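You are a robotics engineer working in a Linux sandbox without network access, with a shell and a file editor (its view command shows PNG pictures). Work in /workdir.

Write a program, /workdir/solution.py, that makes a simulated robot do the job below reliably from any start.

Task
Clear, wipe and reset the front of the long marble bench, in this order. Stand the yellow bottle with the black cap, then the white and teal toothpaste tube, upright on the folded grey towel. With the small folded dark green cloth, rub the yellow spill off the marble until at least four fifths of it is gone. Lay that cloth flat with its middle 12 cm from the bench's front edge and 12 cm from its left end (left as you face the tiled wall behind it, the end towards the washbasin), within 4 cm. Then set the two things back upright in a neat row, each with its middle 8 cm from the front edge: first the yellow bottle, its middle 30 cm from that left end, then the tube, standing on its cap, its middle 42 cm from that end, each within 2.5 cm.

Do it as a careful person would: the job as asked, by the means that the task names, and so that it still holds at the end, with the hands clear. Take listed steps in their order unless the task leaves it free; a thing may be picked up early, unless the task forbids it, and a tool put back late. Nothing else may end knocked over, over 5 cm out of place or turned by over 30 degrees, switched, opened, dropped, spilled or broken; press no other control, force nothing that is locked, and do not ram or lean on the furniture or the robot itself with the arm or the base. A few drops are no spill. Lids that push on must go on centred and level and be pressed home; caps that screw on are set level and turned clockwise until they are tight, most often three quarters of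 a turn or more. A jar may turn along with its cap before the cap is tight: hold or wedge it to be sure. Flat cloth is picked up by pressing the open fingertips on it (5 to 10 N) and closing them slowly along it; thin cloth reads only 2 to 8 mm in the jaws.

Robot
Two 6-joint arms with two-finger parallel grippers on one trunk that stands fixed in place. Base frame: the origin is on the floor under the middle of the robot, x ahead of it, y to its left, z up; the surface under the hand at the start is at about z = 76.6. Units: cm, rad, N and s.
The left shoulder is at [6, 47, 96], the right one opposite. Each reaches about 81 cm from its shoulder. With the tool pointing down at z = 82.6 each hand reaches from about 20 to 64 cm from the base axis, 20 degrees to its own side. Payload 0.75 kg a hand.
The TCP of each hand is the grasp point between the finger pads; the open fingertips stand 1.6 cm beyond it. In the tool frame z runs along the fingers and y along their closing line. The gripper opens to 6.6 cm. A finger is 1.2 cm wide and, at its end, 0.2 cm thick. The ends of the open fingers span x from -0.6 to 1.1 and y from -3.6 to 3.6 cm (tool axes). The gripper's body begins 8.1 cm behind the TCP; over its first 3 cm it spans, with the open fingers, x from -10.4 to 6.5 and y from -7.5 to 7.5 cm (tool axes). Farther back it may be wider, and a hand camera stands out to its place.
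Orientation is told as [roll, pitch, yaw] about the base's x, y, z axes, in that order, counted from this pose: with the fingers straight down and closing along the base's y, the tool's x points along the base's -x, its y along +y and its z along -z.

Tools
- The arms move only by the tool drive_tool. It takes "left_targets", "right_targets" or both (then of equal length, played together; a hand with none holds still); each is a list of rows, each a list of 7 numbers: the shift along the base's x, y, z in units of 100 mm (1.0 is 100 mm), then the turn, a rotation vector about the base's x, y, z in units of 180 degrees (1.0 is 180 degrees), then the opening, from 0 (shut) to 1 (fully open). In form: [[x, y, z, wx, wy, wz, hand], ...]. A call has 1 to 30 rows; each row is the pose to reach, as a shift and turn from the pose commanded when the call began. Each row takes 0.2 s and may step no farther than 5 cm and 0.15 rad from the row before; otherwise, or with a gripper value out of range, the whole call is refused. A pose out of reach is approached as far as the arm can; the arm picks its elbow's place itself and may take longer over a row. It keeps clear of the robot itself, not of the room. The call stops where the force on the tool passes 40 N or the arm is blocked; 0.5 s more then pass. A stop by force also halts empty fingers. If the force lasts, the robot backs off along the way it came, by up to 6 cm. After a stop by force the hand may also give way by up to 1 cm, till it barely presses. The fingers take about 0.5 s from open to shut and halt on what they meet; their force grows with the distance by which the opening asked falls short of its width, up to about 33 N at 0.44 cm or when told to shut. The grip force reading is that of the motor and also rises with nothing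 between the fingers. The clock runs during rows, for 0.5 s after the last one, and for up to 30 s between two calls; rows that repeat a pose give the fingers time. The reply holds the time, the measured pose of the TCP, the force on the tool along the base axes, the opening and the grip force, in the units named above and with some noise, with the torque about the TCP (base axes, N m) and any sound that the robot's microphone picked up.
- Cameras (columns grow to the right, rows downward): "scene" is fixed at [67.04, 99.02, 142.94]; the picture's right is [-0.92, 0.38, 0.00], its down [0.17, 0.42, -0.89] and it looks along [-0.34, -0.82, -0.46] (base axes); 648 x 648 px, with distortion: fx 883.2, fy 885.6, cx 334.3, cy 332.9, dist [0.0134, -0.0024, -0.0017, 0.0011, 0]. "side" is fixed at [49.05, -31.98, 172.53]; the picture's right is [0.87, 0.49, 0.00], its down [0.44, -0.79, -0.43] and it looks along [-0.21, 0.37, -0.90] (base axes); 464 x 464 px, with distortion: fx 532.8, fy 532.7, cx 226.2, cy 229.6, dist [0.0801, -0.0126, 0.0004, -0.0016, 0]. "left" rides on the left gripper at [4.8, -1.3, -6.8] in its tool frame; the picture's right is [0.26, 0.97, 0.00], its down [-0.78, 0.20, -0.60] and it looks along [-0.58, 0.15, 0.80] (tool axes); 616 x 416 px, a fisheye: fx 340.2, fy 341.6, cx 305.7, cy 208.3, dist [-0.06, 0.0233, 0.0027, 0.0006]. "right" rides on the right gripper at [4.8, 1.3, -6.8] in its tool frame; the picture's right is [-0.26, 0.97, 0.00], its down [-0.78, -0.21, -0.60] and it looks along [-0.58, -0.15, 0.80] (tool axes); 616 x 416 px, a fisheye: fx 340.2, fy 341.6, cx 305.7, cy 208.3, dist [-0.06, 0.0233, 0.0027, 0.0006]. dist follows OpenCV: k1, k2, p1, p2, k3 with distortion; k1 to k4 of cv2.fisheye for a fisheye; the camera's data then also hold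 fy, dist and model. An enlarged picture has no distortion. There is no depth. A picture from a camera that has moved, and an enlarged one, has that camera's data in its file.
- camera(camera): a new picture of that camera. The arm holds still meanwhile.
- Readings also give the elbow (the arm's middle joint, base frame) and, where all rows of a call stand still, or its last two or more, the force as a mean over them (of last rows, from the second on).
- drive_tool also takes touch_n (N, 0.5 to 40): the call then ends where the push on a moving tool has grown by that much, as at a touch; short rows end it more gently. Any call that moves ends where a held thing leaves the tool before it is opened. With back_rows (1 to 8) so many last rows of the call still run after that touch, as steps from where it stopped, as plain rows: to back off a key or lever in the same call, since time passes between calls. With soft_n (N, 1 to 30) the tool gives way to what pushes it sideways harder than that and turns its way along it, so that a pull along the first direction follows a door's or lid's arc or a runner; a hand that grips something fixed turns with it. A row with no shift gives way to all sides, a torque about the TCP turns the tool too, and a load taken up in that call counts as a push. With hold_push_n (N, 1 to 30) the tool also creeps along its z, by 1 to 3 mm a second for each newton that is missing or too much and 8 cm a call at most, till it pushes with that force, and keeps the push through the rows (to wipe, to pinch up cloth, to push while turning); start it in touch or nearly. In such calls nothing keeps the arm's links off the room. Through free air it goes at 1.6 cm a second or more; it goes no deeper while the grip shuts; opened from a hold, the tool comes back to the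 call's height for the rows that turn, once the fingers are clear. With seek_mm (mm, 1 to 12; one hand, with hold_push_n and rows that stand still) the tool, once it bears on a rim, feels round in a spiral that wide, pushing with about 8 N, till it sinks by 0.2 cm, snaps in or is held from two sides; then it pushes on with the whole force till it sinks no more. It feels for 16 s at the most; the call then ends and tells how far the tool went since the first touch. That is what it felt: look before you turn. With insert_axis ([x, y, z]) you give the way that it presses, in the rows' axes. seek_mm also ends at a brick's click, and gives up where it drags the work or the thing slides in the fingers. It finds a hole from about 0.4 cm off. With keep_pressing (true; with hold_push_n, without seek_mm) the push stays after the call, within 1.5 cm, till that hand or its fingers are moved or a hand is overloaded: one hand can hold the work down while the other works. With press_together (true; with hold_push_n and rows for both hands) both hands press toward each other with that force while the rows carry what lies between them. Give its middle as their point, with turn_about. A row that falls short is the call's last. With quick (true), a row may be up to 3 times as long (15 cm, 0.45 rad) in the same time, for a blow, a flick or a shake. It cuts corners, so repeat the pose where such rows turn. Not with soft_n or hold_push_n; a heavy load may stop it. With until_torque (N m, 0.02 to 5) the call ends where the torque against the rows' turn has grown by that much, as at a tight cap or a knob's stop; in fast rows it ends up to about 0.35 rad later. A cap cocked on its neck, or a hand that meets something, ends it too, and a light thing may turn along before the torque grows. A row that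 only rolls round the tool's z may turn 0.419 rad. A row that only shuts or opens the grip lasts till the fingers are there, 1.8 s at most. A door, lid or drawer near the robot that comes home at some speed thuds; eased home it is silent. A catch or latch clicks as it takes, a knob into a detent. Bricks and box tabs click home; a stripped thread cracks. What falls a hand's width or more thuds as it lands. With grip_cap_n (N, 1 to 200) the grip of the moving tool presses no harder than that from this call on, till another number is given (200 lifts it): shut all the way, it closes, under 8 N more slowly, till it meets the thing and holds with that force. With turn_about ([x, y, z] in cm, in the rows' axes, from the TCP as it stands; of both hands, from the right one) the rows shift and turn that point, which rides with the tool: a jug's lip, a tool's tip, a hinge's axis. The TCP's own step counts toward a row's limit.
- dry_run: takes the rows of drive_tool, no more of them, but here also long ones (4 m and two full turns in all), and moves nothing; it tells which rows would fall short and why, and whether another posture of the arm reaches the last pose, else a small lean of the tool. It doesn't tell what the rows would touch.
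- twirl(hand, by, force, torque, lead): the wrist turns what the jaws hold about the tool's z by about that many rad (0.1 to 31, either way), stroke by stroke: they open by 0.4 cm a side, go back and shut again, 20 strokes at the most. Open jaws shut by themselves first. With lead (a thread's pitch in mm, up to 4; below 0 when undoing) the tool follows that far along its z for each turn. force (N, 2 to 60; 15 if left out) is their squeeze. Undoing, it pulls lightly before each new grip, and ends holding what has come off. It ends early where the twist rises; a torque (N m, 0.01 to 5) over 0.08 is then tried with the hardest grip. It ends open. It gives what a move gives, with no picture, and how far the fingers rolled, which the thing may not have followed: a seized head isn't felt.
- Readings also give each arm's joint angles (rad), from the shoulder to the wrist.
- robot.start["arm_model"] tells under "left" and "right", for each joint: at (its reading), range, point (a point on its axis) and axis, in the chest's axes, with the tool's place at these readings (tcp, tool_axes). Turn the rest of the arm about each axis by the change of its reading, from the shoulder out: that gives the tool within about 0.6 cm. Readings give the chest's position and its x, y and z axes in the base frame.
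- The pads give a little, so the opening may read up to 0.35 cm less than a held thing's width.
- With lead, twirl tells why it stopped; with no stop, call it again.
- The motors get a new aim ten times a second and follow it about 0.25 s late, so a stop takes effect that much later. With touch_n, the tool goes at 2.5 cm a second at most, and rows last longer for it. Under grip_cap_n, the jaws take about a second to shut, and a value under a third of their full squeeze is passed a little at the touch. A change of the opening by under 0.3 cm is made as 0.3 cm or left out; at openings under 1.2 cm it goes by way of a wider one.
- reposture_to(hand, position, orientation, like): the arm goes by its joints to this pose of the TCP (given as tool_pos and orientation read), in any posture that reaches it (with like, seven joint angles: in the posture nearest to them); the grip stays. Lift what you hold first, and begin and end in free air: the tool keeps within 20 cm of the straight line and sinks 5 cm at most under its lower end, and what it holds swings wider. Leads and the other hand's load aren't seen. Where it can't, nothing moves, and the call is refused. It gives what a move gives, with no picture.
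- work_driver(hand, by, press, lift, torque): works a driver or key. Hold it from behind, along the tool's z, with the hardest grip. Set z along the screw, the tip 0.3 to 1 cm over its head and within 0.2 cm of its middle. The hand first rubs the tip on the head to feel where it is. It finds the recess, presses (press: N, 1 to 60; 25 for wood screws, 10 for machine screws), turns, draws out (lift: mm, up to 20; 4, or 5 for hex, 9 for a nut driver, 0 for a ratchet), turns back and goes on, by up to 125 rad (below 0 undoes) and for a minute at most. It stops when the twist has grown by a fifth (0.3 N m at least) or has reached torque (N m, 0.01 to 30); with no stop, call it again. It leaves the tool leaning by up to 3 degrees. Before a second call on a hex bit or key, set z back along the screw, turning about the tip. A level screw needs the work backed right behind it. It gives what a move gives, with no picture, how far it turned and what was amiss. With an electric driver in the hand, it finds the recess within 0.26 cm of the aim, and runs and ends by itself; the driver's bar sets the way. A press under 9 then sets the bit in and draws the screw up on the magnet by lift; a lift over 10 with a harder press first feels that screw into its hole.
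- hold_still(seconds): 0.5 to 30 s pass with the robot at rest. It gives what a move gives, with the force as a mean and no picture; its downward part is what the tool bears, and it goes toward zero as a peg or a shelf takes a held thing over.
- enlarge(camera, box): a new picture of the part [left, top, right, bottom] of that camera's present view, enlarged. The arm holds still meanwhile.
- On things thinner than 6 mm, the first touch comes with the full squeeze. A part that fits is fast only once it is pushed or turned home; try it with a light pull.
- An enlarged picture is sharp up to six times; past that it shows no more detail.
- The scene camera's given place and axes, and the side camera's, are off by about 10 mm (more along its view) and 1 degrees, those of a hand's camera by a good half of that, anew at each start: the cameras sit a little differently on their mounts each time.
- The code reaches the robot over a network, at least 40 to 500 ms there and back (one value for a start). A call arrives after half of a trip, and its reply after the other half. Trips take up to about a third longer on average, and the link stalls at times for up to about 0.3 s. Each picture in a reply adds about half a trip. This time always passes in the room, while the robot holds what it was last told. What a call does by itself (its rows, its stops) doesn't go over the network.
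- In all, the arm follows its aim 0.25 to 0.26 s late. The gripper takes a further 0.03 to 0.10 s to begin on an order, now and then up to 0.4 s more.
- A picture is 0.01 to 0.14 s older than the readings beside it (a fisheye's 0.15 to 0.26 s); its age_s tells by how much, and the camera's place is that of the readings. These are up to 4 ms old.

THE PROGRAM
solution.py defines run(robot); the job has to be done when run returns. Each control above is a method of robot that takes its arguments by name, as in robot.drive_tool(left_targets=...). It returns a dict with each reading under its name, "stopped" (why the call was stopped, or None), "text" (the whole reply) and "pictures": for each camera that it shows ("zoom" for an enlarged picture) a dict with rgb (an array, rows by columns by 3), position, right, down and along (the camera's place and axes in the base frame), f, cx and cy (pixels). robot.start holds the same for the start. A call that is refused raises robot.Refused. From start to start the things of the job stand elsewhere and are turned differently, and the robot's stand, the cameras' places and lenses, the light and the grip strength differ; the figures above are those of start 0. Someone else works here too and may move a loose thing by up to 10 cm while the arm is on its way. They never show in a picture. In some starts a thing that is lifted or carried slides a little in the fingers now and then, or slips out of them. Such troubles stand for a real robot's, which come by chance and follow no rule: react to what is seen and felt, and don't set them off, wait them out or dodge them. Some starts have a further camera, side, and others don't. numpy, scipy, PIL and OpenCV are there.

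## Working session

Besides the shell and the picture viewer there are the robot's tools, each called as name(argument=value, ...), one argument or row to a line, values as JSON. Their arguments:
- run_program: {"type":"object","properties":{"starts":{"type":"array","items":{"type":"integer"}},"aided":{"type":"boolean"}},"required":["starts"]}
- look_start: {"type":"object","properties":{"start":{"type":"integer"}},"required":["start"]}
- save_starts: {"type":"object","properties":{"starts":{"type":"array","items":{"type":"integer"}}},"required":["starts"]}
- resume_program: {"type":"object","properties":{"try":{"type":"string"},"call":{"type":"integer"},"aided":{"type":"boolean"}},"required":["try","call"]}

Start 0 reads:
t: 0.0
left_tool_pos: [30.31, 18.44, 111.94]
left_orientation: [0.005, 0.005, -0.002]
left_wrist_force: [-0.2, 0.9, -1.4]
left_wrist_torque: [-0.05, -0.02, -0.02]
left_width: 6.59
left_grasp_force: 0.1
left_joint angles: [0.866, 0.082, 0.0, 1.271, 0.0, 1.798, 0.864]
left_elbow: [11.4, 40.58, 125.4]
right_tool_pos: [27.92, -7.94, 109.73]
right_orientation: [-0.008, 0.005, 0.004]
right_wrist_force: [-0.7, -1.2, -1.4]
right_wrist_torque: [0.02, -0.02, -0.04]
right_width: 6.59
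right_grasp_force: 0.1
right_joint angles: [1.059, 0.354, 0.0, 0.96, 0.0, 1.838, 1.056]
right_elbow: [13.8, -33.11, 122.09]
chest position: [0.0, -0.01, 95.99]
chest axes: [[1.0, 0.0, 0.0], [0.0, 1.0, 0.0], [0.0, 0.0, 1.0]]
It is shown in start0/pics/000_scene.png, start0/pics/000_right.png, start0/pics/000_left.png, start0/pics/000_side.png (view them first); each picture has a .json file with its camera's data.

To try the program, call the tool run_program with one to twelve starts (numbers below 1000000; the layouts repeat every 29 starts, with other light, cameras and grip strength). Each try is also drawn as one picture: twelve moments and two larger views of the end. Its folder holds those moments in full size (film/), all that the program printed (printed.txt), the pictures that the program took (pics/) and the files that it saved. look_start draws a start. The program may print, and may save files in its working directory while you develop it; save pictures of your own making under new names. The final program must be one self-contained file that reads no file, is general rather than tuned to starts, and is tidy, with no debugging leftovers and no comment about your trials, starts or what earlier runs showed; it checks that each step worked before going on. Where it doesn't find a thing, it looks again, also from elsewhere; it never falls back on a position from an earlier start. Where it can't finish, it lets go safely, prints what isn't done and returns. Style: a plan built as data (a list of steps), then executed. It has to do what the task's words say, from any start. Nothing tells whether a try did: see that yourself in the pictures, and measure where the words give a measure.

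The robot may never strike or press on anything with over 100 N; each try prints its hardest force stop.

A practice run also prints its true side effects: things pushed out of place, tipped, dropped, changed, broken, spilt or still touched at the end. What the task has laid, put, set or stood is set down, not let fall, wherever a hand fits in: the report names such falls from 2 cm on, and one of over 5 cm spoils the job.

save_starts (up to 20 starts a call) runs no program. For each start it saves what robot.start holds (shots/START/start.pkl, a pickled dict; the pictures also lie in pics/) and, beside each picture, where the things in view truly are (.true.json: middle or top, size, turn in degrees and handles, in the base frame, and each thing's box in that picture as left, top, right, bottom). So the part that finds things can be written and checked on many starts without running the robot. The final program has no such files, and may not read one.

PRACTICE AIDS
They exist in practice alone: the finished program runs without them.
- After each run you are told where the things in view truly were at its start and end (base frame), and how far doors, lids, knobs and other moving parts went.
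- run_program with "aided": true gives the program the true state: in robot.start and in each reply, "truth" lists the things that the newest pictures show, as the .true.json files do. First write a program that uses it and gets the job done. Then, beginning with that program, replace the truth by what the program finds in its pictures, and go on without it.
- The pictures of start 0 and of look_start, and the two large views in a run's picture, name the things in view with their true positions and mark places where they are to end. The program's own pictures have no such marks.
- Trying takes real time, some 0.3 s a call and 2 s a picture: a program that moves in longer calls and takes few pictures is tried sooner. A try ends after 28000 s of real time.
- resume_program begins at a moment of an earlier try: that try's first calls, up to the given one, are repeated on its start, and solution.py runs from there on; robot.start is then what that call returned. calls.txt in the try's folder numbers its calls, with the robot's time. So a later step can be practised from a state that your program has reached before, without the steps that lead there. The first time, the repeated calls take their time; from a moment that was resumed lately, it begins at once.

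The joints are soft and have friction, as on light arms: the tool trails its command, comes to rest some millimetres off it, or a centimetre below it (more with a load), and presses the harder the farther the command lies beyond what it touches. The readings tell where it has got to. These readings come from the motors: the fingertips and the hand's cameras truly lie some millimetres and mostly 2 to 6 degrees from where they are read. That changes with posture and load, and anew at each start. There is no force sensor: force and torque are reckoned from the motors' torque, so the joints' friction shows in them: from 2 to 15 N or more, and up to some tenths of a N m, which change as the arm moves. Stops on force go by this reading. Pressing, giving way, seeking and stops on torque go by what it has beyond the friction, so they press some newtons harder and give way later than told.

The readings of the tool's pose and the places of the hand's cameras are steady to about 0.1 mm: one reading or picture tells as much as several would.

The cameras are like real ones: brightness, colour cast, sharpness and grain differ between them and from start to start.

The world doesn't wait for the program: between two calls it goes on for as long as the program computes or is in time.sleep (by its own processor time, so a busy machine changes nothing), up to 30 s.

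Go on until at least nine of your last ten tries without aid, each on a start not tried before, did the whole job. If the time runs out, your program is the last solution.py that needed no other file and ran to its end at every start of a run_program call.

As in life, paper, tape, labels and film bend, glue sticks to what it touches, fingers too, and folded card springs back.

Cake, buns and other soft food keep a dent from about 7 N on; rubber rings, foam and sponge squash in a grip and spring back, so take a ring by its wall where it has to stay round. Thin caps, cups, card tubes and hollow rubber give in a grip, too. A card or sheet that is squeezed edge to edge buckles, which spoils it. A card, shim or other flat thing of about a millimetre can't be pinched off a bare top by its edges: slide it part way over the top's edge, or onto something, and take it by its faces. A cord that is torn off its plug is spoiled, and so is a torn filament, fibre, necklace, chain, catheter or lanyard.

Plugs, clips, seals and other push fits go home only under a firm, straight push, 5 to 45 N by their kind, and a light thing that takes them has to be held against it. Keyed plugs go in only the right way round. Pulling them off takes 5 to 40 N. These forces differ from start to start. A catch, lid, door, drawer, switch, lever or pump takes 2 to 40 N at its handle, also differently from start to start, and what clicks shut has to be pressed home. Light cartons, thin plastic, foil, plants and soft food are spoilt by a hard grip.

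```bash
cd /workdir; ls -laR . | head -50; for f in start0/pics/*.json; do echo $f; cat $f; echo; done; nproc; python3 -V
```

```text
.:
total 16
drwxr-xr-x  4 agent agent 4096 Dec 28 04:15 .
drwxr-xr-x 22 root  root  4096 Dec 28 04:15 ..
drwxr-xr-x  2 agent agent 4096 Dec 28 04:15 pics
drwxr-xr-x  3 agent agent 4096 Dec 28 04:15 start0

./pics:
total 8
drwxr-xr-x 2 agent agent 4096 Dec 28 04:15 .
drwxr-xr-x 4 agent agent 4096 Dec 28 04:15 ..

./start0:
total 12
drwxr-xr-x 3 agent agent 4096 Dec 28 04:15 .
drwxr-xr-x 4 agent agent 4096 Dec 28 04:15 ..
drwxr-xr-x 2 agent agent 4096 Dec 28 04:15 pics

./start0/pics:
total 1504
drwxr-xr-x 2 agent agent   4096 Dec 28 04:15 .
drwxr-xr-x 3 agent agent   4096 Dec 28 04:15 ..
-rw-r--r-- 1 agent agent    270 Jan  1  1970 000_left.json
-rw-r--r-- 1 agent agent 335772 Jan  1  1970 000_left.png
-rw-r--r-- 1 agent agent    270 Jan  1  1970 000_right.json
-rw-r--r-- 1 agent agent 331520 Jan  1  1970 000_right.png
-rw-r--r-- 1 agent agent    274 Jan  1  1970 000_scene.json
-rw-r--r-- 1 agent agent 494017 Jan  1  1970 000_scene.png
-rw-r--r-- 1 agent agent    274 Jan  1  1970 000_side.json
-rw-r--r-- 1 agent agent 349143 Jan  1  1970 000_side.png
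start0/pics/000_left.json
{"position": [25.52, 17.11, 118.76], "right": [-0.2544, 0.9671, 0.0072], "down": [0.7791, 0.2006, 0.5939], "along": [0.5729, 0.1567, -0.8045], "f": 340.2, "cx": 305.7, "cy": 208.3, "fy": 341.6, "dist": [-0.06, 0.0233, 0.0027, 0.0006], "model": "fisheye", "age_s": 0.234}
start0/pics/000_right.json
{"position": [23.16, -6.69, 116.49], "right": [0.253, 0.9675, -0.0097], "down": [0.779, -0.1978, 0.5951], "along": [0.5738, -0.1581, -0.8037], "f": 340.2, "cx": 305.7, "cy": 208.3, "fy": 341.6, "dist": [-0.06, 0.0233, 0.0027, 0.0006], "model": "fisheye", "age_s": 0.228}
start0/pics/000_scene.json
{"position": [67.04, 99.02, 142.94], "right": [-0.9246, 0.381, 0.0], "down": [0.1745, 0.4236, -0.8889], "along": [-0.3386, -0.8219, -0.4581], "f": 883.2, "cx": 334.3, "cy": 332.9, "fy": 885.6, "dist": [0.0134, -0.0024, -0.0017, 0.0011, 0], "model": "radial", "age_s": 0.098}
start0/pics/000_side.json
{"position": [49.05, -31.98, 172.53], "right": [0.8738, 0.4864, 0.0], "down": [0.4397, -0.7899, -0.4274], "along": [-0.2079, 0.3734, -0.9041], "f": 532.8, "cx": 226.2, "cy": 229.6, "fy": 532.7, "dist": [0.0801, -0.0126, 0.0004, -0.0016, 0], "model": "radial", "age_s": 0.09}
2
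Python 3.13.15
```

View /workdir/start0/pics/000_scene.png

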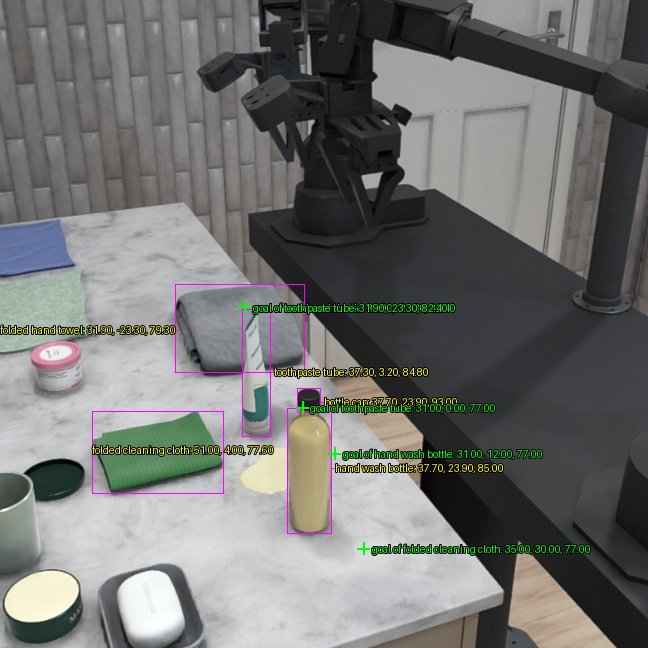

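View /workdir/start0/pics/000_side.png

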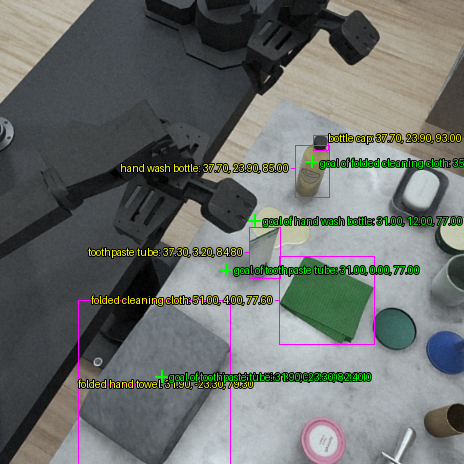

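View /workdir/start0/pics/000_left.png

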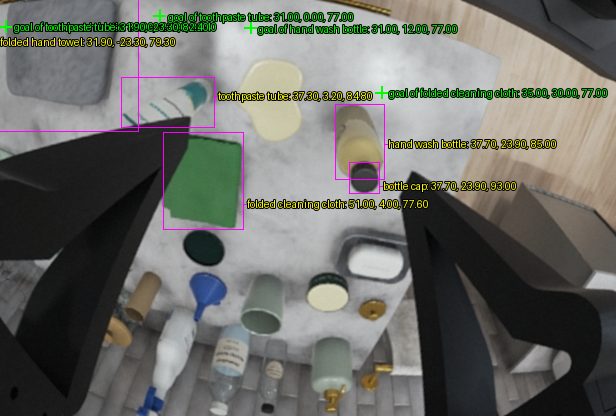

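View /workdir/start0/pics/000_right.png

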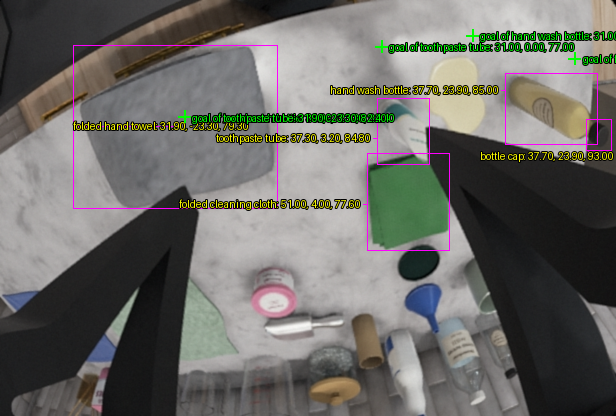

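save_starts(
  starts=[0,1,2,3,4,5,6,7,8,9,10,11,12,13,14,15,16,17,18,19],
)

```text
shots/0: start.pkl, pics/000_scene.true.json, pics/000_right.true.json, pics/000_left.true.json, pics/000_side.true.json
shots/1: start.pkl, pics/000_scene.true.json, pics/000_right.true.json, pics/000_left.true.json, pics/000_side.true.json
shots/2: start.pkl, pics/000_scene.true.json, pics/000_right.true.json, pics/000_left.true.json, pics/000_side.true.json
shots/3: start.pkl, pics/000_scene.true.json, pics/000_right.true.json, pics/000_left.true.json, pics/000_side.true.json
shots/4: start.pkl, pics/000_scene.true.json, pics/000_right.true.json, pics/000_left.true.json, pics/000_side.true.json
shots/5: start.pkl, pics/000_scene.true.json, pics/000_right.true.json, pics/000_left.true.json, pics/000_side.true.json
shots/6: start.pkl, pics/000_scene.true.json, pics/000_right.true.json, pics/000_left.true.json, pics/000_side.true.json
shots/7: start.pkl, pics/000_scene.true.json, pics/000_right.true.json, pics/000_left.true.json, pics/000_side.true.json
shots/8: start.pkl, pics/000_scene.true.json, pics/000_right.true.json, pics/000_left.true.json, pics/000_side.true.json
shots/9: start.pkl, pics/000_scene.true.json, pics/000_right.true.json, pics/000_left.true.json, pics/000_side.true.json
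shots/10: start.pkl, pics/000_scene.true.json, pics/000_right.true.json, pics/000_left.true.json, pics/000_side.true.json
shots/11: start.pkl, pics/000_scene.true.json, pics/000_right.true.json, pics/000_left.true.json, pics/000_side.true.json
shots/12: start.pkl, pics/000_scene.true.json, pics/000_right.true.json, pics/000_left.true.json, pics/000_side.true.json
shots/13: start.pkl, pics/000_scene.true.json, pics/000_right.true.json, pics/000_left.true.json, pics/000_side.true.json
shots/14: start.pkl, pics/000_scene.true.json, pics/000_right.true.json, pics/000_left.true.json, pics/000_side.true.json
shots/15: start.pkl, pics/000_scene.true.json, pics/000_right.true.json, pics/000_left.true.json, pics/000_side.true.json
shots/16: start.pkl, pics/000_scene.true.json, pics/000_right.true.json, pics/000_left.true.json, pics/000_side.true.json
shots/17: start.pkl, pics/000_scene.true.json, pics/000_right.true.json, pics/000_left.true.json, pics/000_side.true.json
shots/18: start.pkl, pics/000_scene.true.json, pics/000_right.true.json, pics/000_left.true.json, pics/000_side.true.json
shots/19: start.pkl, pics/000_scene.true.json, pics/000_right.true.json, pics/000_left.true.json, pics/000_side.true.json
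```

```bash
cd /workdir; ls -R shots/0; for f in shots/0/pics/*.true.json; do echo $f; cat $f; echo; done; python3 -c "
import pickle, pprint
d=pickle.load(open('shots/0/start.pkl','rb'))
for k,v in d.items():
    if k=='pictures':
        for c,p in v.items():
            print(c,{a:(b if a!='rgb' else b.shape) for a,b in p.items()})
    else: print(k, repr(v))
"; pip list 2>/dev/null
```

```text
shots/0:
pics
start.pkl

shots/0/pics:
000_left.json
000_left.png
000_left.true.json
000_right.json
000_right.png
000_right.true.json
000_scene.json
000_scene.png
000_scene.true.json
000_side.json
000_side.png
000_side.true.json
shots/0/pics/000_left.true.json
{"time_s": 0.0, "things": [{"name": "hand wash bottle", "centre": [37.7, 23.9, 85.0], "size": [4.8, 4.8, 16.8], "yaw": 7.0, "tilt": 0, "foot_top_z": [76.6, 93.4], "box": [335, 104, 384, 179]}, {"name": "folded hand towel", "centre": [31.9, -23.3, 79.3], "size": [23.8, 17.6, 5.5], "yaw": 86.0, "tilt": 0, "foot_top_z": [75.6, 82.9], "box": [-21, -45, 138, 131]}, {"name": "toothpaste tube", "centre": [37.3, 3.2, 84.8], "size": [5.6, 3.6, 16.5], "yaw": -124.0, "tilt": 0, "foot_top_z": [76.6, 93.1], "box": [121, 77, 214, 127]}, {"name": "folded cleaning cloth", "centre": [51.0, 4.0, 77.6], "size": [14.6, 12.6, 2.0], "yaw": 0.0, "tilt": 0, "foot_top_z": [76.4, 78.8], "box": [163, 132, 243, 229]}, {"name": "front of the bench", "top": [36.0, -25.0, 76.6], "size": [23.0, 130.0], "yaw": 0.0}, {"name": "bottle cap", "centre": [37.7, 23.9, 93.0], "size": [2.5, 2.4, 1.4], "yaw": 7.0, "tilt": 0, "foot_top_z": [92.3, 93.7], "box": [349, 162, 379, 193]}]}
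shots/0/pics/000_right.true.json
{"time_s": 0.0, "things": [{"name": "hand wash bottle", "centre": [37.7, 23.9, 85.0], "size": [4.8, 4.8, 16.8], "yaw": 7.0, "tilt": 0, "foot_top_z": [76.6, 93.4], "box": [505, 73, 597, 144]}, {"name": "folded hand towel", "centre": [31.9, -23.3, 79.3], "size": [23.8, 17.6, 5.5], "yaw": 86.0, "tilt": 0, "foot_top_z": [75.6, 82.9], "box": [73, 45, 277, 208]}, {"name": "toothpaste tube", "centre": [37.3, 3.2, 84.8], "size": [5.6, 3.6, 16.5], "yaw": -124.0, "tilt": 0, "foot_top_z": [76.6, 93.1], "box": [377, 98, 429, 164]}, {"name": "folded cleaning cloth", "centre": [51.0, 4.0, 77.6], "size": [14.6, 12.6, 2.0], "yaw": 0.0, "tilt": 0, "foot_top_z": [76.4, 78.8], "box": [367, 153, 449, 250]}, {"name": "front of the bench", "top": [36.0, -25.0, 76.6], "size": [23.0, 130.0], "yaw": 0.0}, {"name": "bottle cap", "centre": [37.7, 23.9, 93.0], "size": [2.5, 2.4, 1.4], "yaw": 7.0, "tilt": 0, "foot_top_z": [92.3, 93.7], "box": [586, 119, 611, 150]}]}
shots/0/pics/000_scene.true.json
{"time_s": 0.0, "things": [{"name": "hand wash bottle", "centre": [37.7, 23.9, 85.0], "size": [4.8, 4.8, 16.8], "yaw": 7.0, "tilt": 0, "foot_top_z": [76.6, 93.4], "box": [287, 408, 331, 533]}, {"name": "folded hand towel", "centre": [31.9, -23.3, 79.3], "size": [23.8, 17.6, 5.5], "yaw": 86.0, "tilt": 0, "foot_top_z": [75.6, 82.9], "box": [175, 284, 304, 372]}, {"name": "toothpaste tube", "centre": [37.3, 3.2, 84.8], "size": [5.6, 3.6, 16.5], "yaw": -124.0, "tilt": 0, "foot_top_z": [76.6, 93.1], "box": [242, 309, 270, 436]}, {"name": "folded cleaning cloth", "centre": [51.0, 4.0, 77.6], "size": [14.6, 12.6, 2.0], "yaw": 0.0, "tilt": 0, "foot_top_z": [76.4, 78.8], "box": [92, 411, 223, 493]}, {"name": "front of the bench", "top": [36.0, -25.0, 76.6], "size": [23.0, 130.0], "yaw":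 0.0}, {"name": "bottle cap", "centre": [37.7, 23.9, 93.0], "size": [2.5, 2.4, 1.4], "yaw": 7.0, "tilt": 0, "foot_top_z": [92.3, 93.7], "box": [297, 388, 320, 412]}]}
shots/0/pics/000_side.true.json
{"time_s": 0.0, "things": [{"name": "hand wash bottle", "centre": [37.7, 23.9, 85.0], "size": [4.8, 4.8, 16.8], "yaw": 7.0, "tilt": 0, "foot_top_z": [76.6, 93.4], "box": [295, 145, 329, 197]}, {"name": "folded hand towel", "centre": [31.9, -23.3, 79.3], "size": [23.8, 17.6, 5.5], "yaw": 86.0, "tilt": 0, "foot_top_z": [75.6, 82.9], "box": [78, 300, 230, 468]}, {"name": "toothpaste tube", "centre": [37.3, 3.2, 84.8], "size": [5.6, 3.6, 16.5], "yaw": -124.0, "tilt": 0, "foot_top_z": [76.6, 93.1], "box": [249, 227, 280, 278]}, {"name": "folded cleaning cloth", "centre": [51.0, 4.0, 77.6], "size": [14.6, 12.6, 2.0], "yaw": 0.0, "tilt": 0, "foot_top_z": [76.4, 78.8], "box": [279, 256, 374, 344]}, {"name": "front of the bench", "top": [36.0, -25.0, 76.6], "size": [23.0, 130.0], "yaw": 0.0}, {"name": "bottle cap", "centre": [37.7, 23.9, 93.0], "size": [2.5, 2.4, 1.4], "yaw": 7.0, "tilt": 0, "foot_top_z": [92.3, 93.7], "box": [313, 135, 328, 150]}]}
stopped None
text 't: 0.0\nleft_tool_pos: [30.31, 18.44, 111.94]\nleft_orientation: [0.005, 0.005, -0.002]\nleft_wrist_force: [-0.2, 0.9, -1.4]\nleft_wrist_torque: [-0.05, -0.02, -0.02]\nleft_width: 6.59\nleft_grasp_force: 0.1\nleft_joint angles: [0.866, 0.082, 0.0, 1.271, 0.0, 1.798, 0.864]\nleft_elbow: [11.4, 40.58, 125.4]\nright_tool_pos: [27.92, -7.94, 109.73]\nright_orientation: [-0.008, 0.005, 0.004]\nright_wrist_force: [-0.7, -1.2, -1.4]\nright_wrist_torque: [0.02, -0.02, -0.04]\nright_width: 6.59\nright_grasp_force: 0.1\nright_joint angles: [1.059, 0.354, 0.0, 0.96, 0.0, 1.838, 1.056]\nright_elbow: [13.8, -33.11, 122.09]\nchest position: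 [0.0, -0.01, 95.99]\nchest axes: [[1.0, 0.0, 0.0], [0.0, 1.0, 0.0], [0.0, 0.0, 1.0]]'
t 0.0
left_tool_pos [30.31, 18.44, 111.94]
left_orientation [0.005, 0.005, -0.002]
left_wrist_force [-0.2, 0.9, -1.4]
left_wrist_torque [-0.05, -0.02, -0.02]
left_width 6.59
left_grasp_force 0.1
left_joint angles [0.866, 0.082, 0.0, 1.271, 0.0, 1.798, 0.864]
left_elbow [11.4, 40.58, 125.4]
right_tool_pos [27.92, -7.94, 109.73]
right_orientation [-0.008, 0.005, 0.004]
right_wrist_force [-0.7, -1.2, -1.4]
right_wrist_torque [0.02, -0.02, -0.04]
right_width 6.59
right_grasp_force 0.1
right_joint angles [1.059, 0.354, 0.0, 0.96, 0.0, 1.838, 1.056]
right_elbow [13.8, -33.11, 122.09]
chest position [0.0, -0.01, 95.99]
chest axes [[1.0, 0.0, 0.0], [0.0, 1.0, 0.0], [0.0, 0.0, 1.0]]
scene {'position': array([ 67.04,  99.02, 142.94]), 'right': array([-0.9246,  0.381 ,  0.    ]), 'down': array([ 0.1745,  0.4236, -0.8889]), 'along': array([-0.3386, -0.8219, -0.4581]), 'f': 883.2, 'cx': 334.3, 'cy': 332.9, 'fy': 885.6, 'dist': array([ 0.0134, -0.0024, -0.0017,  0.0011,  0.    ]), 'model': 'radial', 'age_s': 0.098, 'rgb': (648, 648, 3)}
right {'position': array([ 23.16,  -6.69, 116.49]), 'right': array([ 0.253 ,  0.9675, -0.0097]), 'down': array([ 0.779 , -0.1978,  0.5951]), 'along': array([ 0.5738, -0.1581, -0.8037]), 'f': 340.2, 'cx': 305.7, 'cy': 208.3, 'fy': 341.6, 'dist': array([-0.06  ,  0.0233,  0.0027,  0.0006]), 'model': 'fisheye', 'age_s': 0.228, 'rgb': (416, 616, 3)}
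left {'position': array([ 25.52,  17.11, 118.76]), 'right': array([-0.2544,  0.9671,  0.0072]), 'down': array([0.7791, 0.2006, 0.5939]), 'along': array([ 0.5729,  0.1567, -0.8045]), 'f': 340.2, 'cx': 305.7, 'cy': 208.3, 'fy': 341.6, 'dist': array([-0.06  ,  0.0233,  0.0027,  0.0006]), 'model': 'fisheye', 'age_s': 0.234, 'rgb': (416, 616, 3)}
side {'position': array([ 49.05, -31.98, 172.53]), 'right': array([0.8738, 0.4864, 0.    ]), 'down': array([ 0.4397, -0.7899, -0.4274]), 'along': array([-0.2079,  0.3734, -0.9041]), 'f': 532.8, 'cx': 226.2, 'cy': 229.6, 'fy': 532.7, 'dist': array([ 0.0801, -0.0126,  0.0004, -0.0016,  0.    ]), 'model': 'radial', 'age_s': 0.09, 'rgb': (464, 464, 3)}
arm_model {'left': {'at': [0.86568, 0.08133, 0.0, 1.27147, 0.0007, 1.79751, 0.86324], 'range': [[-3.05433, 3.05433], [-1.81514, 1.22173], [0.0, 0.0], [0.03491, 3.10669], [-3.05433, 3.05433], [-1.8326, 2.19911], [-3.05433, 3.05433]], 'point': [[6.0, 47.0, -4.8], [6.0, 47.0, 0.0], [6.0, 47.0, 0.0], [11.43, 40.63, 29.42], [24.08, 25.76, 33.75], [30.41, 18.32, 35.91], [30.35, 18.39, 25.44]], 'axis': [[0.0, 0.0, -1.0], [0.7615, 0.6482, 0.0], [0.0, 0.0, 0.0], [0.7615, 0.6482, 0.0], [-0.6328, 0.7434, -0.2164], [0.7616, 0.6481, -0.0007], [0.0061, -0.006, 1.0]], 'slides': [False, False, False, False, False, False, False], 'tcp': [30.3, 18.44, 15.94], 'tool_axes': [[-1.0, 0.0017, 0.0053], [0.0017, 1.0, 0.006], [-0.0053, 0.006, -1.0]]}, 'right': {'at': [1.05924, 0.3536, 0.0, 0.96045, 0.00035, 1.83818, 1.05523], 'range': [[-3.05433, 3.05433], [-1.81514, 1.22173], [0.0, 0.0], [0.03491, 3.10669], [-3.05433, 3.05433], [-1.8326, 2.19911], [-3.05433, 3.05433]], 'point': [[6.0, -47.0, -4.81], [6.0, -47.0, 0.0], [6.0, -47.0, 0.0], [13.82, -33.07, 26.08], [23.29, -16.2, 31.16], [28.03, -7.77, 33.7], [27.97, -7.86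, 23.23]], 'axis': [[0.0, 0.0, 1.0], [-0.872, 0.4896, 0.0], [0.0, 0.0, 0.0], [-0.872, 0.4896, 0.0], [0.4735, 0.8434, 0.2539], [-0.872, 0.4895, 0.0003], [-0.0055, -0.0091, -0.9999]], 'slides': [False, False, False, False, False, False, False], 'tcp': [27.93, -7.95, 13.73], 'tool_axes': [[-1.0, -0.0032, 0.0047], [-0.0033, 1.0, -0.0091], [-0.0047, -0.0091, -0.9999]]}}
```

save_starts(
  starts=[20,21,22,23,24,25,26,27,28,29,30,31,32,33,34,35,36,37,38,39],
)

```text
shots/20: start.pkl, pics/000_scene.true.json, pics/000_right.true.json, pics/000_left.true.json, pics/000_side.true.json
shots/21: start.pkl, pics/000_scene.true.json, pics/000_right.true.json, pics/000_left.true.json, pics/000_side.true.json
shots/22: start.pkl, pics/000_scene.true.json, pics/000_right.true.json, pics/000_left.true.json, pics/000_side.true.json
shots/23: start.pkl, pics/000_scene.true.json, pics/000_right.true.json, pics/000_left.true.json, pics/000_side.true.json
shots/24: start.pkl, pics/000_scene.true.json, pics/000_right.true.json, pics/000_left.true.json, pics/000_side.true.json
shots/25: start.pkl, pics/000_scene.true.json, pics/000_right.true.json, pics/000_left.true.json, pics/000_side.true.json
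shots/26: start.pkl, pics/000_scene.true.json, pics/000_right.true.json, pics/000_left.true.json, pics/000_side.true.json
shots/27: start.pkl, pics/000_scene.true.json, pics/000_right.true.json, pics/000_left.true.json, pics/000_side.true.json
shots/28: start.pkl, pics/000_scene.true.json, pics/000_right.true.json, pics/000_left.true.json, pics/000_side.true.json
shots/29: start.pkl, pics/000_scene.true.json, pics/000_right.true.json, pics/000_left.true.json, pics/000_side.true.json
shots/30: start.pkl, pics/000_scene.true.json, pics/000_right.true.json, pics/000_left.true.json, pics/000_side.true.json
shots/31: start.pkl, pics/000_scene.true.json, pics/000_right.true.json, pics/000_left.true.json, pics/000_side.true.json
shots/32: start.pkl, pics/000_scene.true.json, pics/000_right.true.json, pics/000_left.true.json, pics/000_side.true.json
shots/33: start.pkl, pics/000_scene.true.json, pics/000_right.true.json, pics/000_left.true.json, pics/000_side.true.json
shots/34: start.pkl, pics/000_scene.true.json, pics/000_right.true.json, pics/000_left.true.json, pics/000_side.true.json
shots/35: start.pkl, pics/000_scene.true.json, pics/000_right.true.json, pics/000_left.true.json, pics/000_side.true.json
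shots/36: start.pkl, pics/000_scene.true.json, pics/000_right.true.json, pics/000_left.true.json, pics/000_side.true.json
shots/37: start.pkl, pics/000_scene.true.json, pics/000_right.true.json, pics/000_left.true.json, pics/000_side.true.json
shots/38: start.pkl, pics/000_scene.true.json, pics/000_right.true.json, pics/000_left.true.json, pics/000_side.true.json
shots/39: start.pkl, pics/000_scene.true.json, pics/000_right.true.json, pics/000_left.true.json, pics/000_side.true.json
```

```bash
cd /workdir; mkdir -p dev; cat > dev/summ.py <<'E'
import pickle, json, glob, os, numpy as np
for s in sorted(int(x) for x in os.listdir('shots')):
    d=pickle.load(open(f'shots/{s}/start.pkl','rb'))
    T={}
    for f in glob.glob(f'shots/{s}/pics/*.true.json'):
        for t in json.load(open(f))['things']: T[t['name']]=t
    print(s, list(d['pictures']), d['left_tool_pos'], d['right_tool_pos'], d['chest position'], 'scene', d['pictures']['scene']['position'], d['pictures']['scene']['rgb'].shape)
    for n,t in T.items():
        print('    ',n,t.get('centre',t.get('top')),t['size'],t['yaw'],t.get('tilt'),t.get('foot_top_z'))
E
python3 dev/summ.py
```

```text
0 ['scene', 'right', 'left', 'side'] [30.31, 18.44, 111.94] [27.92, -7.94, 109.73] [0.0, -0.01, 95.99] scene [ 67.04  99.02 142.94] (648, 648, 3)
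     hand wash bottle [37.7, 23.9, 85.0] [4.8, 4.8, 16.8] 7.0 0 [76.6, 93.4]
     folded hand towel [31.9, -23.3, 79.3] [23.8, 17.6, 5.5] 86.0 0 [75.6, 82.9]
     toothpaste tube [37.3, 3.2, 84.8] [5.6, 3.6, 16.5] -124.0 0 [76.6, 93.1]
     folded cleaning cloth [51.0, 4.0, 77.6] [14.6, 12.6, 2.0] 0.0 0 [76.4, 78.8]
     front of the bench [36.0, -25.0, 76.6] [23.0, 130.0] 0.0 None None
     bottle cap [37.7, 23.9, 93.0] [2.5, 2.4, 1.4] 7.0 0 [92.3, 93.7]
1 ['scene', 'right', 'left', 'side'] [34.01, 24.38, 103.57] [28.83, -3.5, 108.85] [0.01, -0.02, 96.0] scene [ 12.42 108.93 119.2 ] (648, 648, 3)
     hand wash bottle [43.0, 22.0, 85.0] [4.8, 4.8, 16.8] 0.0 0 [76.6, 93.4]
     folded hand towel [37.9, -22.5, 79.3] [23.8, 17.6, 5.5] -108.0 0 [75.6, 82.9]
     toothpaste tube [43.0, 4.0, 84.8] [5.6, 3.6, 16.5] 0.0 0 [76.6, 93.1]
     folded cleaning cloth [56.0, 4.0, 77.6] [14.6, 12.6, 2.0] 0.0 0 [76.4, 78.8]
     front of the bench [41.0, -25.0, 76.6] [23.0, 130.0] 0.0 None None
     bottle cap [43.0, 22.0, 93.0] [2.5, 2.4, 1.4] 0.0 0 [92.3, 93.7]
     bar of soap [63.0, 33.0, 79.0] [8.7, 5.7, 3.0] -90.0 0 [77.5, 80.5]
     soap dish [63.0, 33.0, 77.8] [12.5, 9.0, 2.4] -90.0 0 [76.6, 79.0]Traceback (most recent call last):
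  File "/workdir/dev/summ.py", line 9, in <module>
    print('    ',n,t.get('centre',t.get('top')),t['size'],t['yaw'],t.get('tilt'),t.get('foot_top_z'))
                                                ~^^^^^^^^
KeyError: 'size'
```

```bash
cd /workdir; cat > dev/summ.py <<'E'
import pickle, json, glob, os, numpy as np
names=set()
for s in sorted(int(x) for x in os.listdir('shots')):
    d=pickle.load(open(f'shots/{s}/start.pkl','rb'))
    T={}
    for f in glob.glob(f'shots/{s}/pics/*.true.json'):
        for t in json.load(open(f))['things']: T[t['name']]=t
    names|=set(T)
    def g(n):
        t=T.get(n)
        if t is None: return '-'
        c=t.get('centre',t.get('top'))
        return f"{c[0]:.1f},{c[1]:.1f},{c[2]:.1f}@{t['yaw']:.0f}"
    print(s, len(d['pictures']), 'L',d['left_tool_pos'], 'sc', np.round(d['pictures']['scene']['position']), 'B',g('hand wash bottle'),'T',g('toothpaste tube'),'C',g('folded cleaning cloth'),'W',g('folded hand towel'),'F',g('front of the bench'))
print(names)
for n in names:
    print(n, set(str(t.get('size'))+str(t.get('foot_top_z')) for f in glob.glob('shots/*/pics/*.true.json') for t in json.load(open(f))['things'] if t['name']==n))
E
python3 dev/summ.py; cat shots/1/pics/000_scene.true.json
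```

```text
0 4 L [30.31, 18.44, 111.94] sc [ 67.  99. 143.] B 37.7,23.9,85.0@7 T 37.3,3.2,84.8@-124 C 51.0,4.0,77.6@0 W 31.9,-23.3,79.3@86 F 36.0,-25.0,76.6@0
1 4 L [34.01, 24.38, 103.57] sc [ 12. 109. 119.] B 43.0,22.0,85.0@0 T 43.0,4.0,84.8@0 C 56.0,4.0,77.6@0 W 37.9,-22.5,79.3@-108 F 41.0,-25.0,76.6@0
2 4 L [31.35, 16.54, 108.82] sc [ 21.  70. 123.] B 37.4,18.1,85.0@-112 T 36.1,-2.7,84.8@-143 C 50.3,-2.7,77.6@180 W 35.2,-26.8,79.3@-138 F 36.0,-30.0,76.6@0
3 4 L [35.28, 22.52, 103.51] sc [-16.  51. 128.] B 36.5,18.6,85.0@-22 T 36.4,-1.2,84.8@105 C 51.2,1.6,77.6@91 W 33.1,-20.2,79.3@-7 F -
4 4 L [41.08, 26.93, 103.47] sc [ 70.  65. 118.] B 36.7,22.3,85.0@-84 T 38.0,4.0,84.8@0 C 51.0,4.0,77.6@0 W 36.4,-18.7,79.3@-85 F 36.0,-25.0,76.6@0
5 4 L [29.71, 19.29, 108.77] sc [  1. 107. 121.] B 39.2,22.6,85.0@146 T 38.4,2.1,84.8@67 C 51.0,4.0,77.6@0 W 35.6,-19.6,79.3@16 F 36.0,-25.0,76.6@0
6 4 L [33.98, 10.16, 103.4] sc [ 73.  99. 120.] B 38.2,13.1,85.0@-89 T 38.0,-6.0,84.8@0 C 51.0,-6.0,77.6@0 W 35.6,-30.1,79.3@-104 F 36.0,-35.0,76.6@0
7 4 L [32.07, 15.02, 103.44] sc [ 14. -79. 129.] B 43.9,18.9,85.0@-131 T 43.0,-1.0,84.8@0 C 56.0,-1.0,77.6@0 W 38.4,-25.4,79.3@-162 F 41.0,-30.0,76.6@0
8 4 L [35.87, 21.59, 103.57] sc [ 80.  56. 121.] B 38.0,17.0,85.0@0 T 37.1,-0.7,84.8@10 C 50.8,3.3,77.6@82 W 34.0,-35.0,79.3@-82 F -
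9 4 L [26.4, 12.02, 110.3] sc [ 14. -86. 114.] B 41.9,17.4,85.0@-100 T 41.2,-2.2,84.8@110 C 56.0,-1.0,77.6@0 W 39.1,-26.3,79.3@148 F 41.0,-30.0,76.6@0
10 4 L [33.61, 10.97, 103.46] sc [ 65.  65. 114.] B 38.0,12.0,85.0@0 T 38.0,-6.0,84.8@0 C 51.0,-6.0,77.6@0 W 35.8,-30.8,79.3@82 F 36.0,-35.0,76.6@0
11 4 L [30.75, 17.64, 107.06] sc [  4. 105. 116.] B 40.0,18.1,85.0@36 T 38.0,-1.0,84.8@0 C 51.0,-1.0,77.6@0 W 36.5,-30.2,79.3@-98 F 36.0,-30.0,76.6@0
12 4 L [35.9, 28.99, 107.18] sc [ 26. 105. 140.] B 39.9,21.9,85.0@174 T 38.1,2.9,84.8@59 C 51.0,4.0,77.6@0 W 36.1,-25.9,79.3@166 F 36.0,-25.0,76.6@0
13 4 L [26.48, 11.83, 106.88] sc [-18.  52. 126.] B 36.4,18.6,85.0@-133 T 37.1,-1.9,84.8@-63 C 51.0,-1.0,77.6@0 W 34.1,-28.6,79.3@120 F 36.0,-30.0,76.6@0
14 4 L [36.97, 19.69, 103.52] sc [ 67.  69. 111.] B 43.0,18.2,85.0@-169 T 44.3,-1.6,84.8@-89 C 56.0,-1.0,77.6@0 W 41.9,-24.5,79.3@0 F 41.0,-30.0,76.6@0
15 4 L [33.89, 24.61, 108.18] sc [-32.  47. 111.] B 36.2,22.9,85.0@-111 T 36.0,3.7,84.8@27 C 51.0,4.0,77.6@0 W 34.4,-28.0,79.3@61 F 36.0,-25.0,76.6@0
16 4 L [29.96, 18.96, 112.41] sc [ 65.  62. 127.] B 38.0,17.0,85.0@0 T 38.6,-1.7,84.8@68 C 50.6,4.0,77.6@78 W 33.6,-29.6,79.3@-64 F 36.0,-30.0,76.6@0
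17 4 L [30.55, 17.9, 106.79] sc [ 22. -78. 118.] B 41.4,23.2,85.0@-77 T 42.1,2.0,84.8@38 C 56.0,4.0,77.6@0 W 41.6,-21.5,79.3@87 F 41.0,-25.0,76.6@0
18 4 L [30.7, 17.75, 111.27] sc [ 85. 101. 120.] B 43.0,22.0,85.0@0 T 43.0,4.0,84.8@0 C 56.0,4.0,77.6@0 W 41.9,-19.8,79.3@-115 F 41.0,-25.0,76.6@0
19 4 L [35.19, 22.7, 108.26] sc [ 16.  71. 114.] B 43.0,17.0,85.0@0 T 41.5,-1.8,84.8@116 C 55.6,6.2,77.6@84 W 45.5,-29.3,79.3@-86 F 41.0,-30.0,76.6@0
20 4 L [29.22, 20.04, 112.58] sc [  8.  71. 119.] B 38.7,22.7,85.0@-84 T 38.8,3.6,84.8@88 C 51.0,4.0,77.6@0 W 38.8,-16.8,79.3@14 F 36.0,-25.0,76.6@0
21 4 L [32.74, 13.63, 103.48] sc [ 78.  59. 116.] B 39.7,18.9,85.0@-21 T 38.1,-1.9,84.8@-18 C 51.1,5.0,77.6@98 W 34.6,-32.6,79.3@-118 F 36.0,-30.0,76.6@0
22 4 L [38.3, 23.19, 103.55] sc [ 16. -86. 124.] B 40.2,18.7,85.0@88 T 39.3,-2.9,84.8@47 C 51.4,-3.0,77.6@92 W 35.4,-28.8,79.3@21 F -
23 4 L [26.72, 11.27, 107.53] sc [ 23.  70. 125.] B 38.4,18.0,85.0@128 T 36.7,-2.5,84.8@61 C 51.0,-1.0,77.6@0 W 36.5,-30.1,79.3@-62 F 36.0,-30.0,76.6@0
24 4 L [32.58, 13.99, 103.49] sc [-21.  46. 132.] B 36.9,18.9,85.0@156 T 36.2,-1.4,84.8@104 C 51.6,-1.8,77.6@92 W 36.5,-29.8,79.3@168 F 36.0,-30.0,76.6@0
25 4 L [32.61, 26.33, 111.97] sc [ 80.  61. 110.] B 36.5,23.8,85.0@-131 T 38.0,2.5,84.8@-69 C 49.7,-1.2,77.6@-91 W 34.9,-23.5,79.3@11 F 36.0,-25.0,76.6@0
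26 4 L [33.15, 25.48, 110.92] sc [ 71.  64. 129.] B 42.9,23.5,85.0@152 T 41.4,3.6,84.8@-103 C 56.2,7.6,77.6@-85 W 39.1,-20.9,79.3@62 F 41.0,-25.0,76.6@0
27 4 L [35.15, 22.74, 107.54] sc [ 85.  59. 117.] B 43.4,18.3,85.0@-83 T 42.8,-2.3,84.8@-139 C 55.8,8.0,77.6@96 W 43.5,-26.2,79.3@-77 F 41.0,-30.0,76.6@0
28 4 L [30.79, 17.6, 106.59] sc [-25.  44. 131.] B 36.7,18.6,85.0@178 T 36.5,-2.8,84.8@-171 C 51.0,-1.0,77.6@0 W 36.9,-34.6,79.3@-103 F 36.0,-30.0,76.6@0
29 4 L [34.57, 23.63, 106.73] sc [ 59.  69. 126.] B 37.7,23.9,85.0@7 T 37.3,3.2,84.8@-124 C 51.0,4.0,77.6@0 W 31.9,-23.3,79.3@86 F 36.0,-25.0,76.6@0
30 4 L [36.62, 20.28, 103.51] sc [ 78.  60. 131.] B 43.0,22.0,85.0@0 T 43.0,4.0,84.8@0 C 56.0,4.0,77.6@0 W 37.9,-22.5,79.3@-108 F 41.0,-25.0,76.6@0
31 4 L [26.51, 11.88, 108.79] sc [-21.  52. 120.] B 37.4,18.1,85.0@-112 T 36.1,-2.7,84.8@-143 C 50.3,-2.7,77.6@180 W 35.2,-26.8,79.3@-138 F 36.0,-30.0,76.6@0
32 4 L [32.13, 14.98, 103.52] sc [-18. -58. 121.] B 36.5,18.6,85.0@-22 T 36.4,-1.2,84.8@105 C 51.2,1.6,77.6@91 W 33.1,-20.2,79.3@-7 F 36.0,-30.0,76.6@0
33 4 L [40.48, 34.91, 108.21] sc [ 74.  64. 127.] B 36.7,22.3,85.0@-84 T 38.0,4.0,84.8@0 C 51.0,4.0,77.6@0 W 36.4,-18.7,79.3@-85 F 36.0,-25.0,76.6@0
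34 4 L [30.36, 18.31, 107.32] sc [-22.  48. 129.] B 39.2,22.6,85.0@146 T 38.4,2.1,84.8@67 C 51.0,4.0,77.6@0 W 35.6,-19.6,79.3@16 F 36.0,-25.0,76.6@0
35 4 L [27.79, 8.43, 109.55] sc [ -1. -84. 121.] B 38.2,13.1,85.0@-89 T 38.0,-6.0,84.8@0 C 51.0,-6.0,77.6@0 W 35.6,-30.1,79.3@-104 F 36.0,-35.0,76.6@0
36 4 L [30.98, 17.27, 106.87] sc [  9.  99. 138.] B 43.9,18.9,85.0@-131 T 43.0,-1.0,84.8@0 C 56.0,-1.0,77.6@0 W 38.4,-25.4,79.3@-162 F 41.0,-30.0,76.6@0
37 4 L [32.88, 13.27, 103.54] sc [ 22.  70. 125.] B 38.0,17.0,85.0@0 T 37.1,-0.7,84.8@10 C 50.8,3.3,77.6@82 W 34.0,-35.0,79.3@-82 F 36.0,-30.0,76.6@0
38 4 L [32.15, 14.83, 103.55] sc [ 79.  63. 112.] B 41.9,17.4,85.0@-100 T 41.2,-2.2,84.8@110 C 56.0,-1.0,77.6@0 W 39.1,-26.3,79.3@148 F 41.0,-30.0,76.6@0
39 4 L [32.29, 14.46, 103.54] sc [-20.  50. 122.] B 38.0,12.0,85.0@0 T 38.0,-6.0,84.8@0 C 51.0,-6.0,77.6@0 W 35.8,-30.8,79.3@82 F 36.0,-35.0,76.6@0
{'lid', 'soap pump', 'bar of soap', 'toothpaste tube', 'face cream jar', 'bottle cap', 'folded hand towel', 'top left drawer', 'open tin of marble wax', 'hand wash bottle', 'folded cleaning cloth', 'rinsing beaker', 'salts scoop', 'lid of the wax tin', 'soap dish', 'basin plug', 'front of the bench', 'top centre drawer'}
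lid {'[7.2, 7.2, 1.0][80.9, 81.9]'}
soap pump {'NoneNone'}
bar of soap {'[8.7, 5.7, 3.0][77.5, 80.5]'}
toothpaste tube {'[5.6, 3.6, 16.5][76.6, 93.1]'}
face cream jar {'[6.4, 6.4, 4.9][76.6, 81.5]'}
bottle cap {'[2.5, 2.4, 1.4][92.3, 93.7]'}
folded hand towel {'[23.8, 17.6, 5.5][75.6, 82.9]'}
top left drawer {'NoneNone'}
open tin of marble wax {'[7.4, 7.4, 3.0][76.6, 79.5]'}
hand wash bottle {'[4.8, 4.8, 16.8][76.6, 93.4]'}
folded cleaning cloth {'[14.6, 12.6, 2.0][76.4, 78.8]'}
rinsing beaker {'[7.2, 7.0, 8.8][76.6, 85.4]'}
salts scoop {'[14.9, 4.9, 3.0][76.6, 79.6]'}
lid of the wax tin {'[7.6, 7.6, 0.9][76.6, 77.5]'}
soap dish {'[12.5, 9.0, 2.4][76.6, 79.0]'}
basin plug {'[5.4, 5.4, 3.0][76.6, 79.6]'}
front of the bench {'[23.0, 130.0]None'}
top centre drawer {'NoneNone'}
{"time_s": 0.0, "things": [{"name": "hand wash bottle", "centre": [43.0, 22.0, 85.0], "size": [4.8, 4.8, 16.8], "yaw": 0.0, "tilt": 0, "foot_top_z": [76.6, 93.4], "box": [223, 411, 271, 555]}, {"name": "folded hand towel", "centre": [37.9, -22.5, 79.3], "size": [23.8, 17.6, 5.5], "yaw": -108.0, "tilt": 0, "foot_top_z": [75.6, 82.9], "box": [308, 383, 444, 452]}, {"name": "toothpaste tube", "centre": [43.0, 4.0, 84.8], "size": [5.6, 3.6, 16.5], "yaw": 0.0, "tilt": 0, "foot_top_z": [76.6, 93.1], "box": [269, 362, 312, 492]}, {"name": "folded cleaning cloth", "centre": [56.0, 4.0, 77.6], "size": [14.6, 12.6, 2.0], "yaw": 0.0, "tilt": 0, "foot_top_z": [76.4, 78.8], "box": [130, 456, 225, 500]}, {"name": "front of the bench", "top": [41.0, -25.0, 76.6], "size": [23.0, 130.0], "yaw": 0.0}, {"name": "bottle cap", "centre": [43.0, 22.0, 93.0], "size": [2.5, 2.4, 1.4], "yaw": 0.0, "tilt": 0, "foot_top_z": [92.3, 93.7], "box": [231, 393, 255, 413]}, {"name": "bar of soap", "centre": [63.0, 33.0, 79.0], "size":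 [8.7, 5.7, 3.0], "yaw": -90.0, "tilt": 0, "foot_top_z": [77.5, 80.5], "box": [0, 528, 67, 584]}, {"name": "soap dish", "centre": [63.0, 33.0, 77.8], "size": [12.5, 9.0, 2.4], "yaw": -90.0, "tilt": 0, "foot_top_z": [76.6, 79.0], "box": [0, 530, 89, 602]}, {"name": "top left drawer", "centre": [50.1, 18.4, 62.8], "handles": [[26.9, 18.3, 68.2]], "moves": "slides", "axis": [-1.0, 0.0, 0.0], "now": 0.0, "shut_open": [0.0, 42.0], "box": [348, 529, 416, 668]}]}
```

```bash
cd /workdir; cat > dev/mont.py <<'E'
import sys, pickle, numpy as np, cv2
cam=sys.argv[1]; starts=[int(x) for x in sys.argv[3].split(',')]; cols=int(sys.argv[2]); W=int(sys.argv[4]) if len(sys.argv)>4 else 400
ims=[]
for s in starts:
    d=pickle.load(open(f'shots/{s}/start.pkl','rb'))
    im=d['pictures'][cam]['rgb'][:,:,::-1].copy()
    im=cv2.resize(im,(W,int(W*im.shape[0]/im.shape[1])),interpolation=cv2.INTER_AREA)
    cv2.putText(im,str(s),(5,20),0,0.7,(0,0,255),2)
    ims.append(im)
while len(ims)%cols: ims.append(ims[0]*0)
cv2.imwrite('dev/m.png',np.vstack([np.hstack(ims[i:i+cols]) for i in range(0,len(ims),cols)]))
E
python3 dev/mont.py scene 4 1,2,3,4,5,6,7,8,9,10,11,12 400; cp dev/m.png dev/m1.png; python3 dev/mont.py side 4 1,2,3,4,5,6,7,8,9,10,11,12 400;  cp dev/m.png dev/m2.png; python3 dev/mont.py left 3 1,2,3,4,5,6,7,8,9 550;  cp dev/m.png dev/m3.png; python3 dev/mont.py right 3 1,2,3,4,5,6,7,8,9 550;  cp dev/m.png dev/m4.png
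```

```text
(no output)
```

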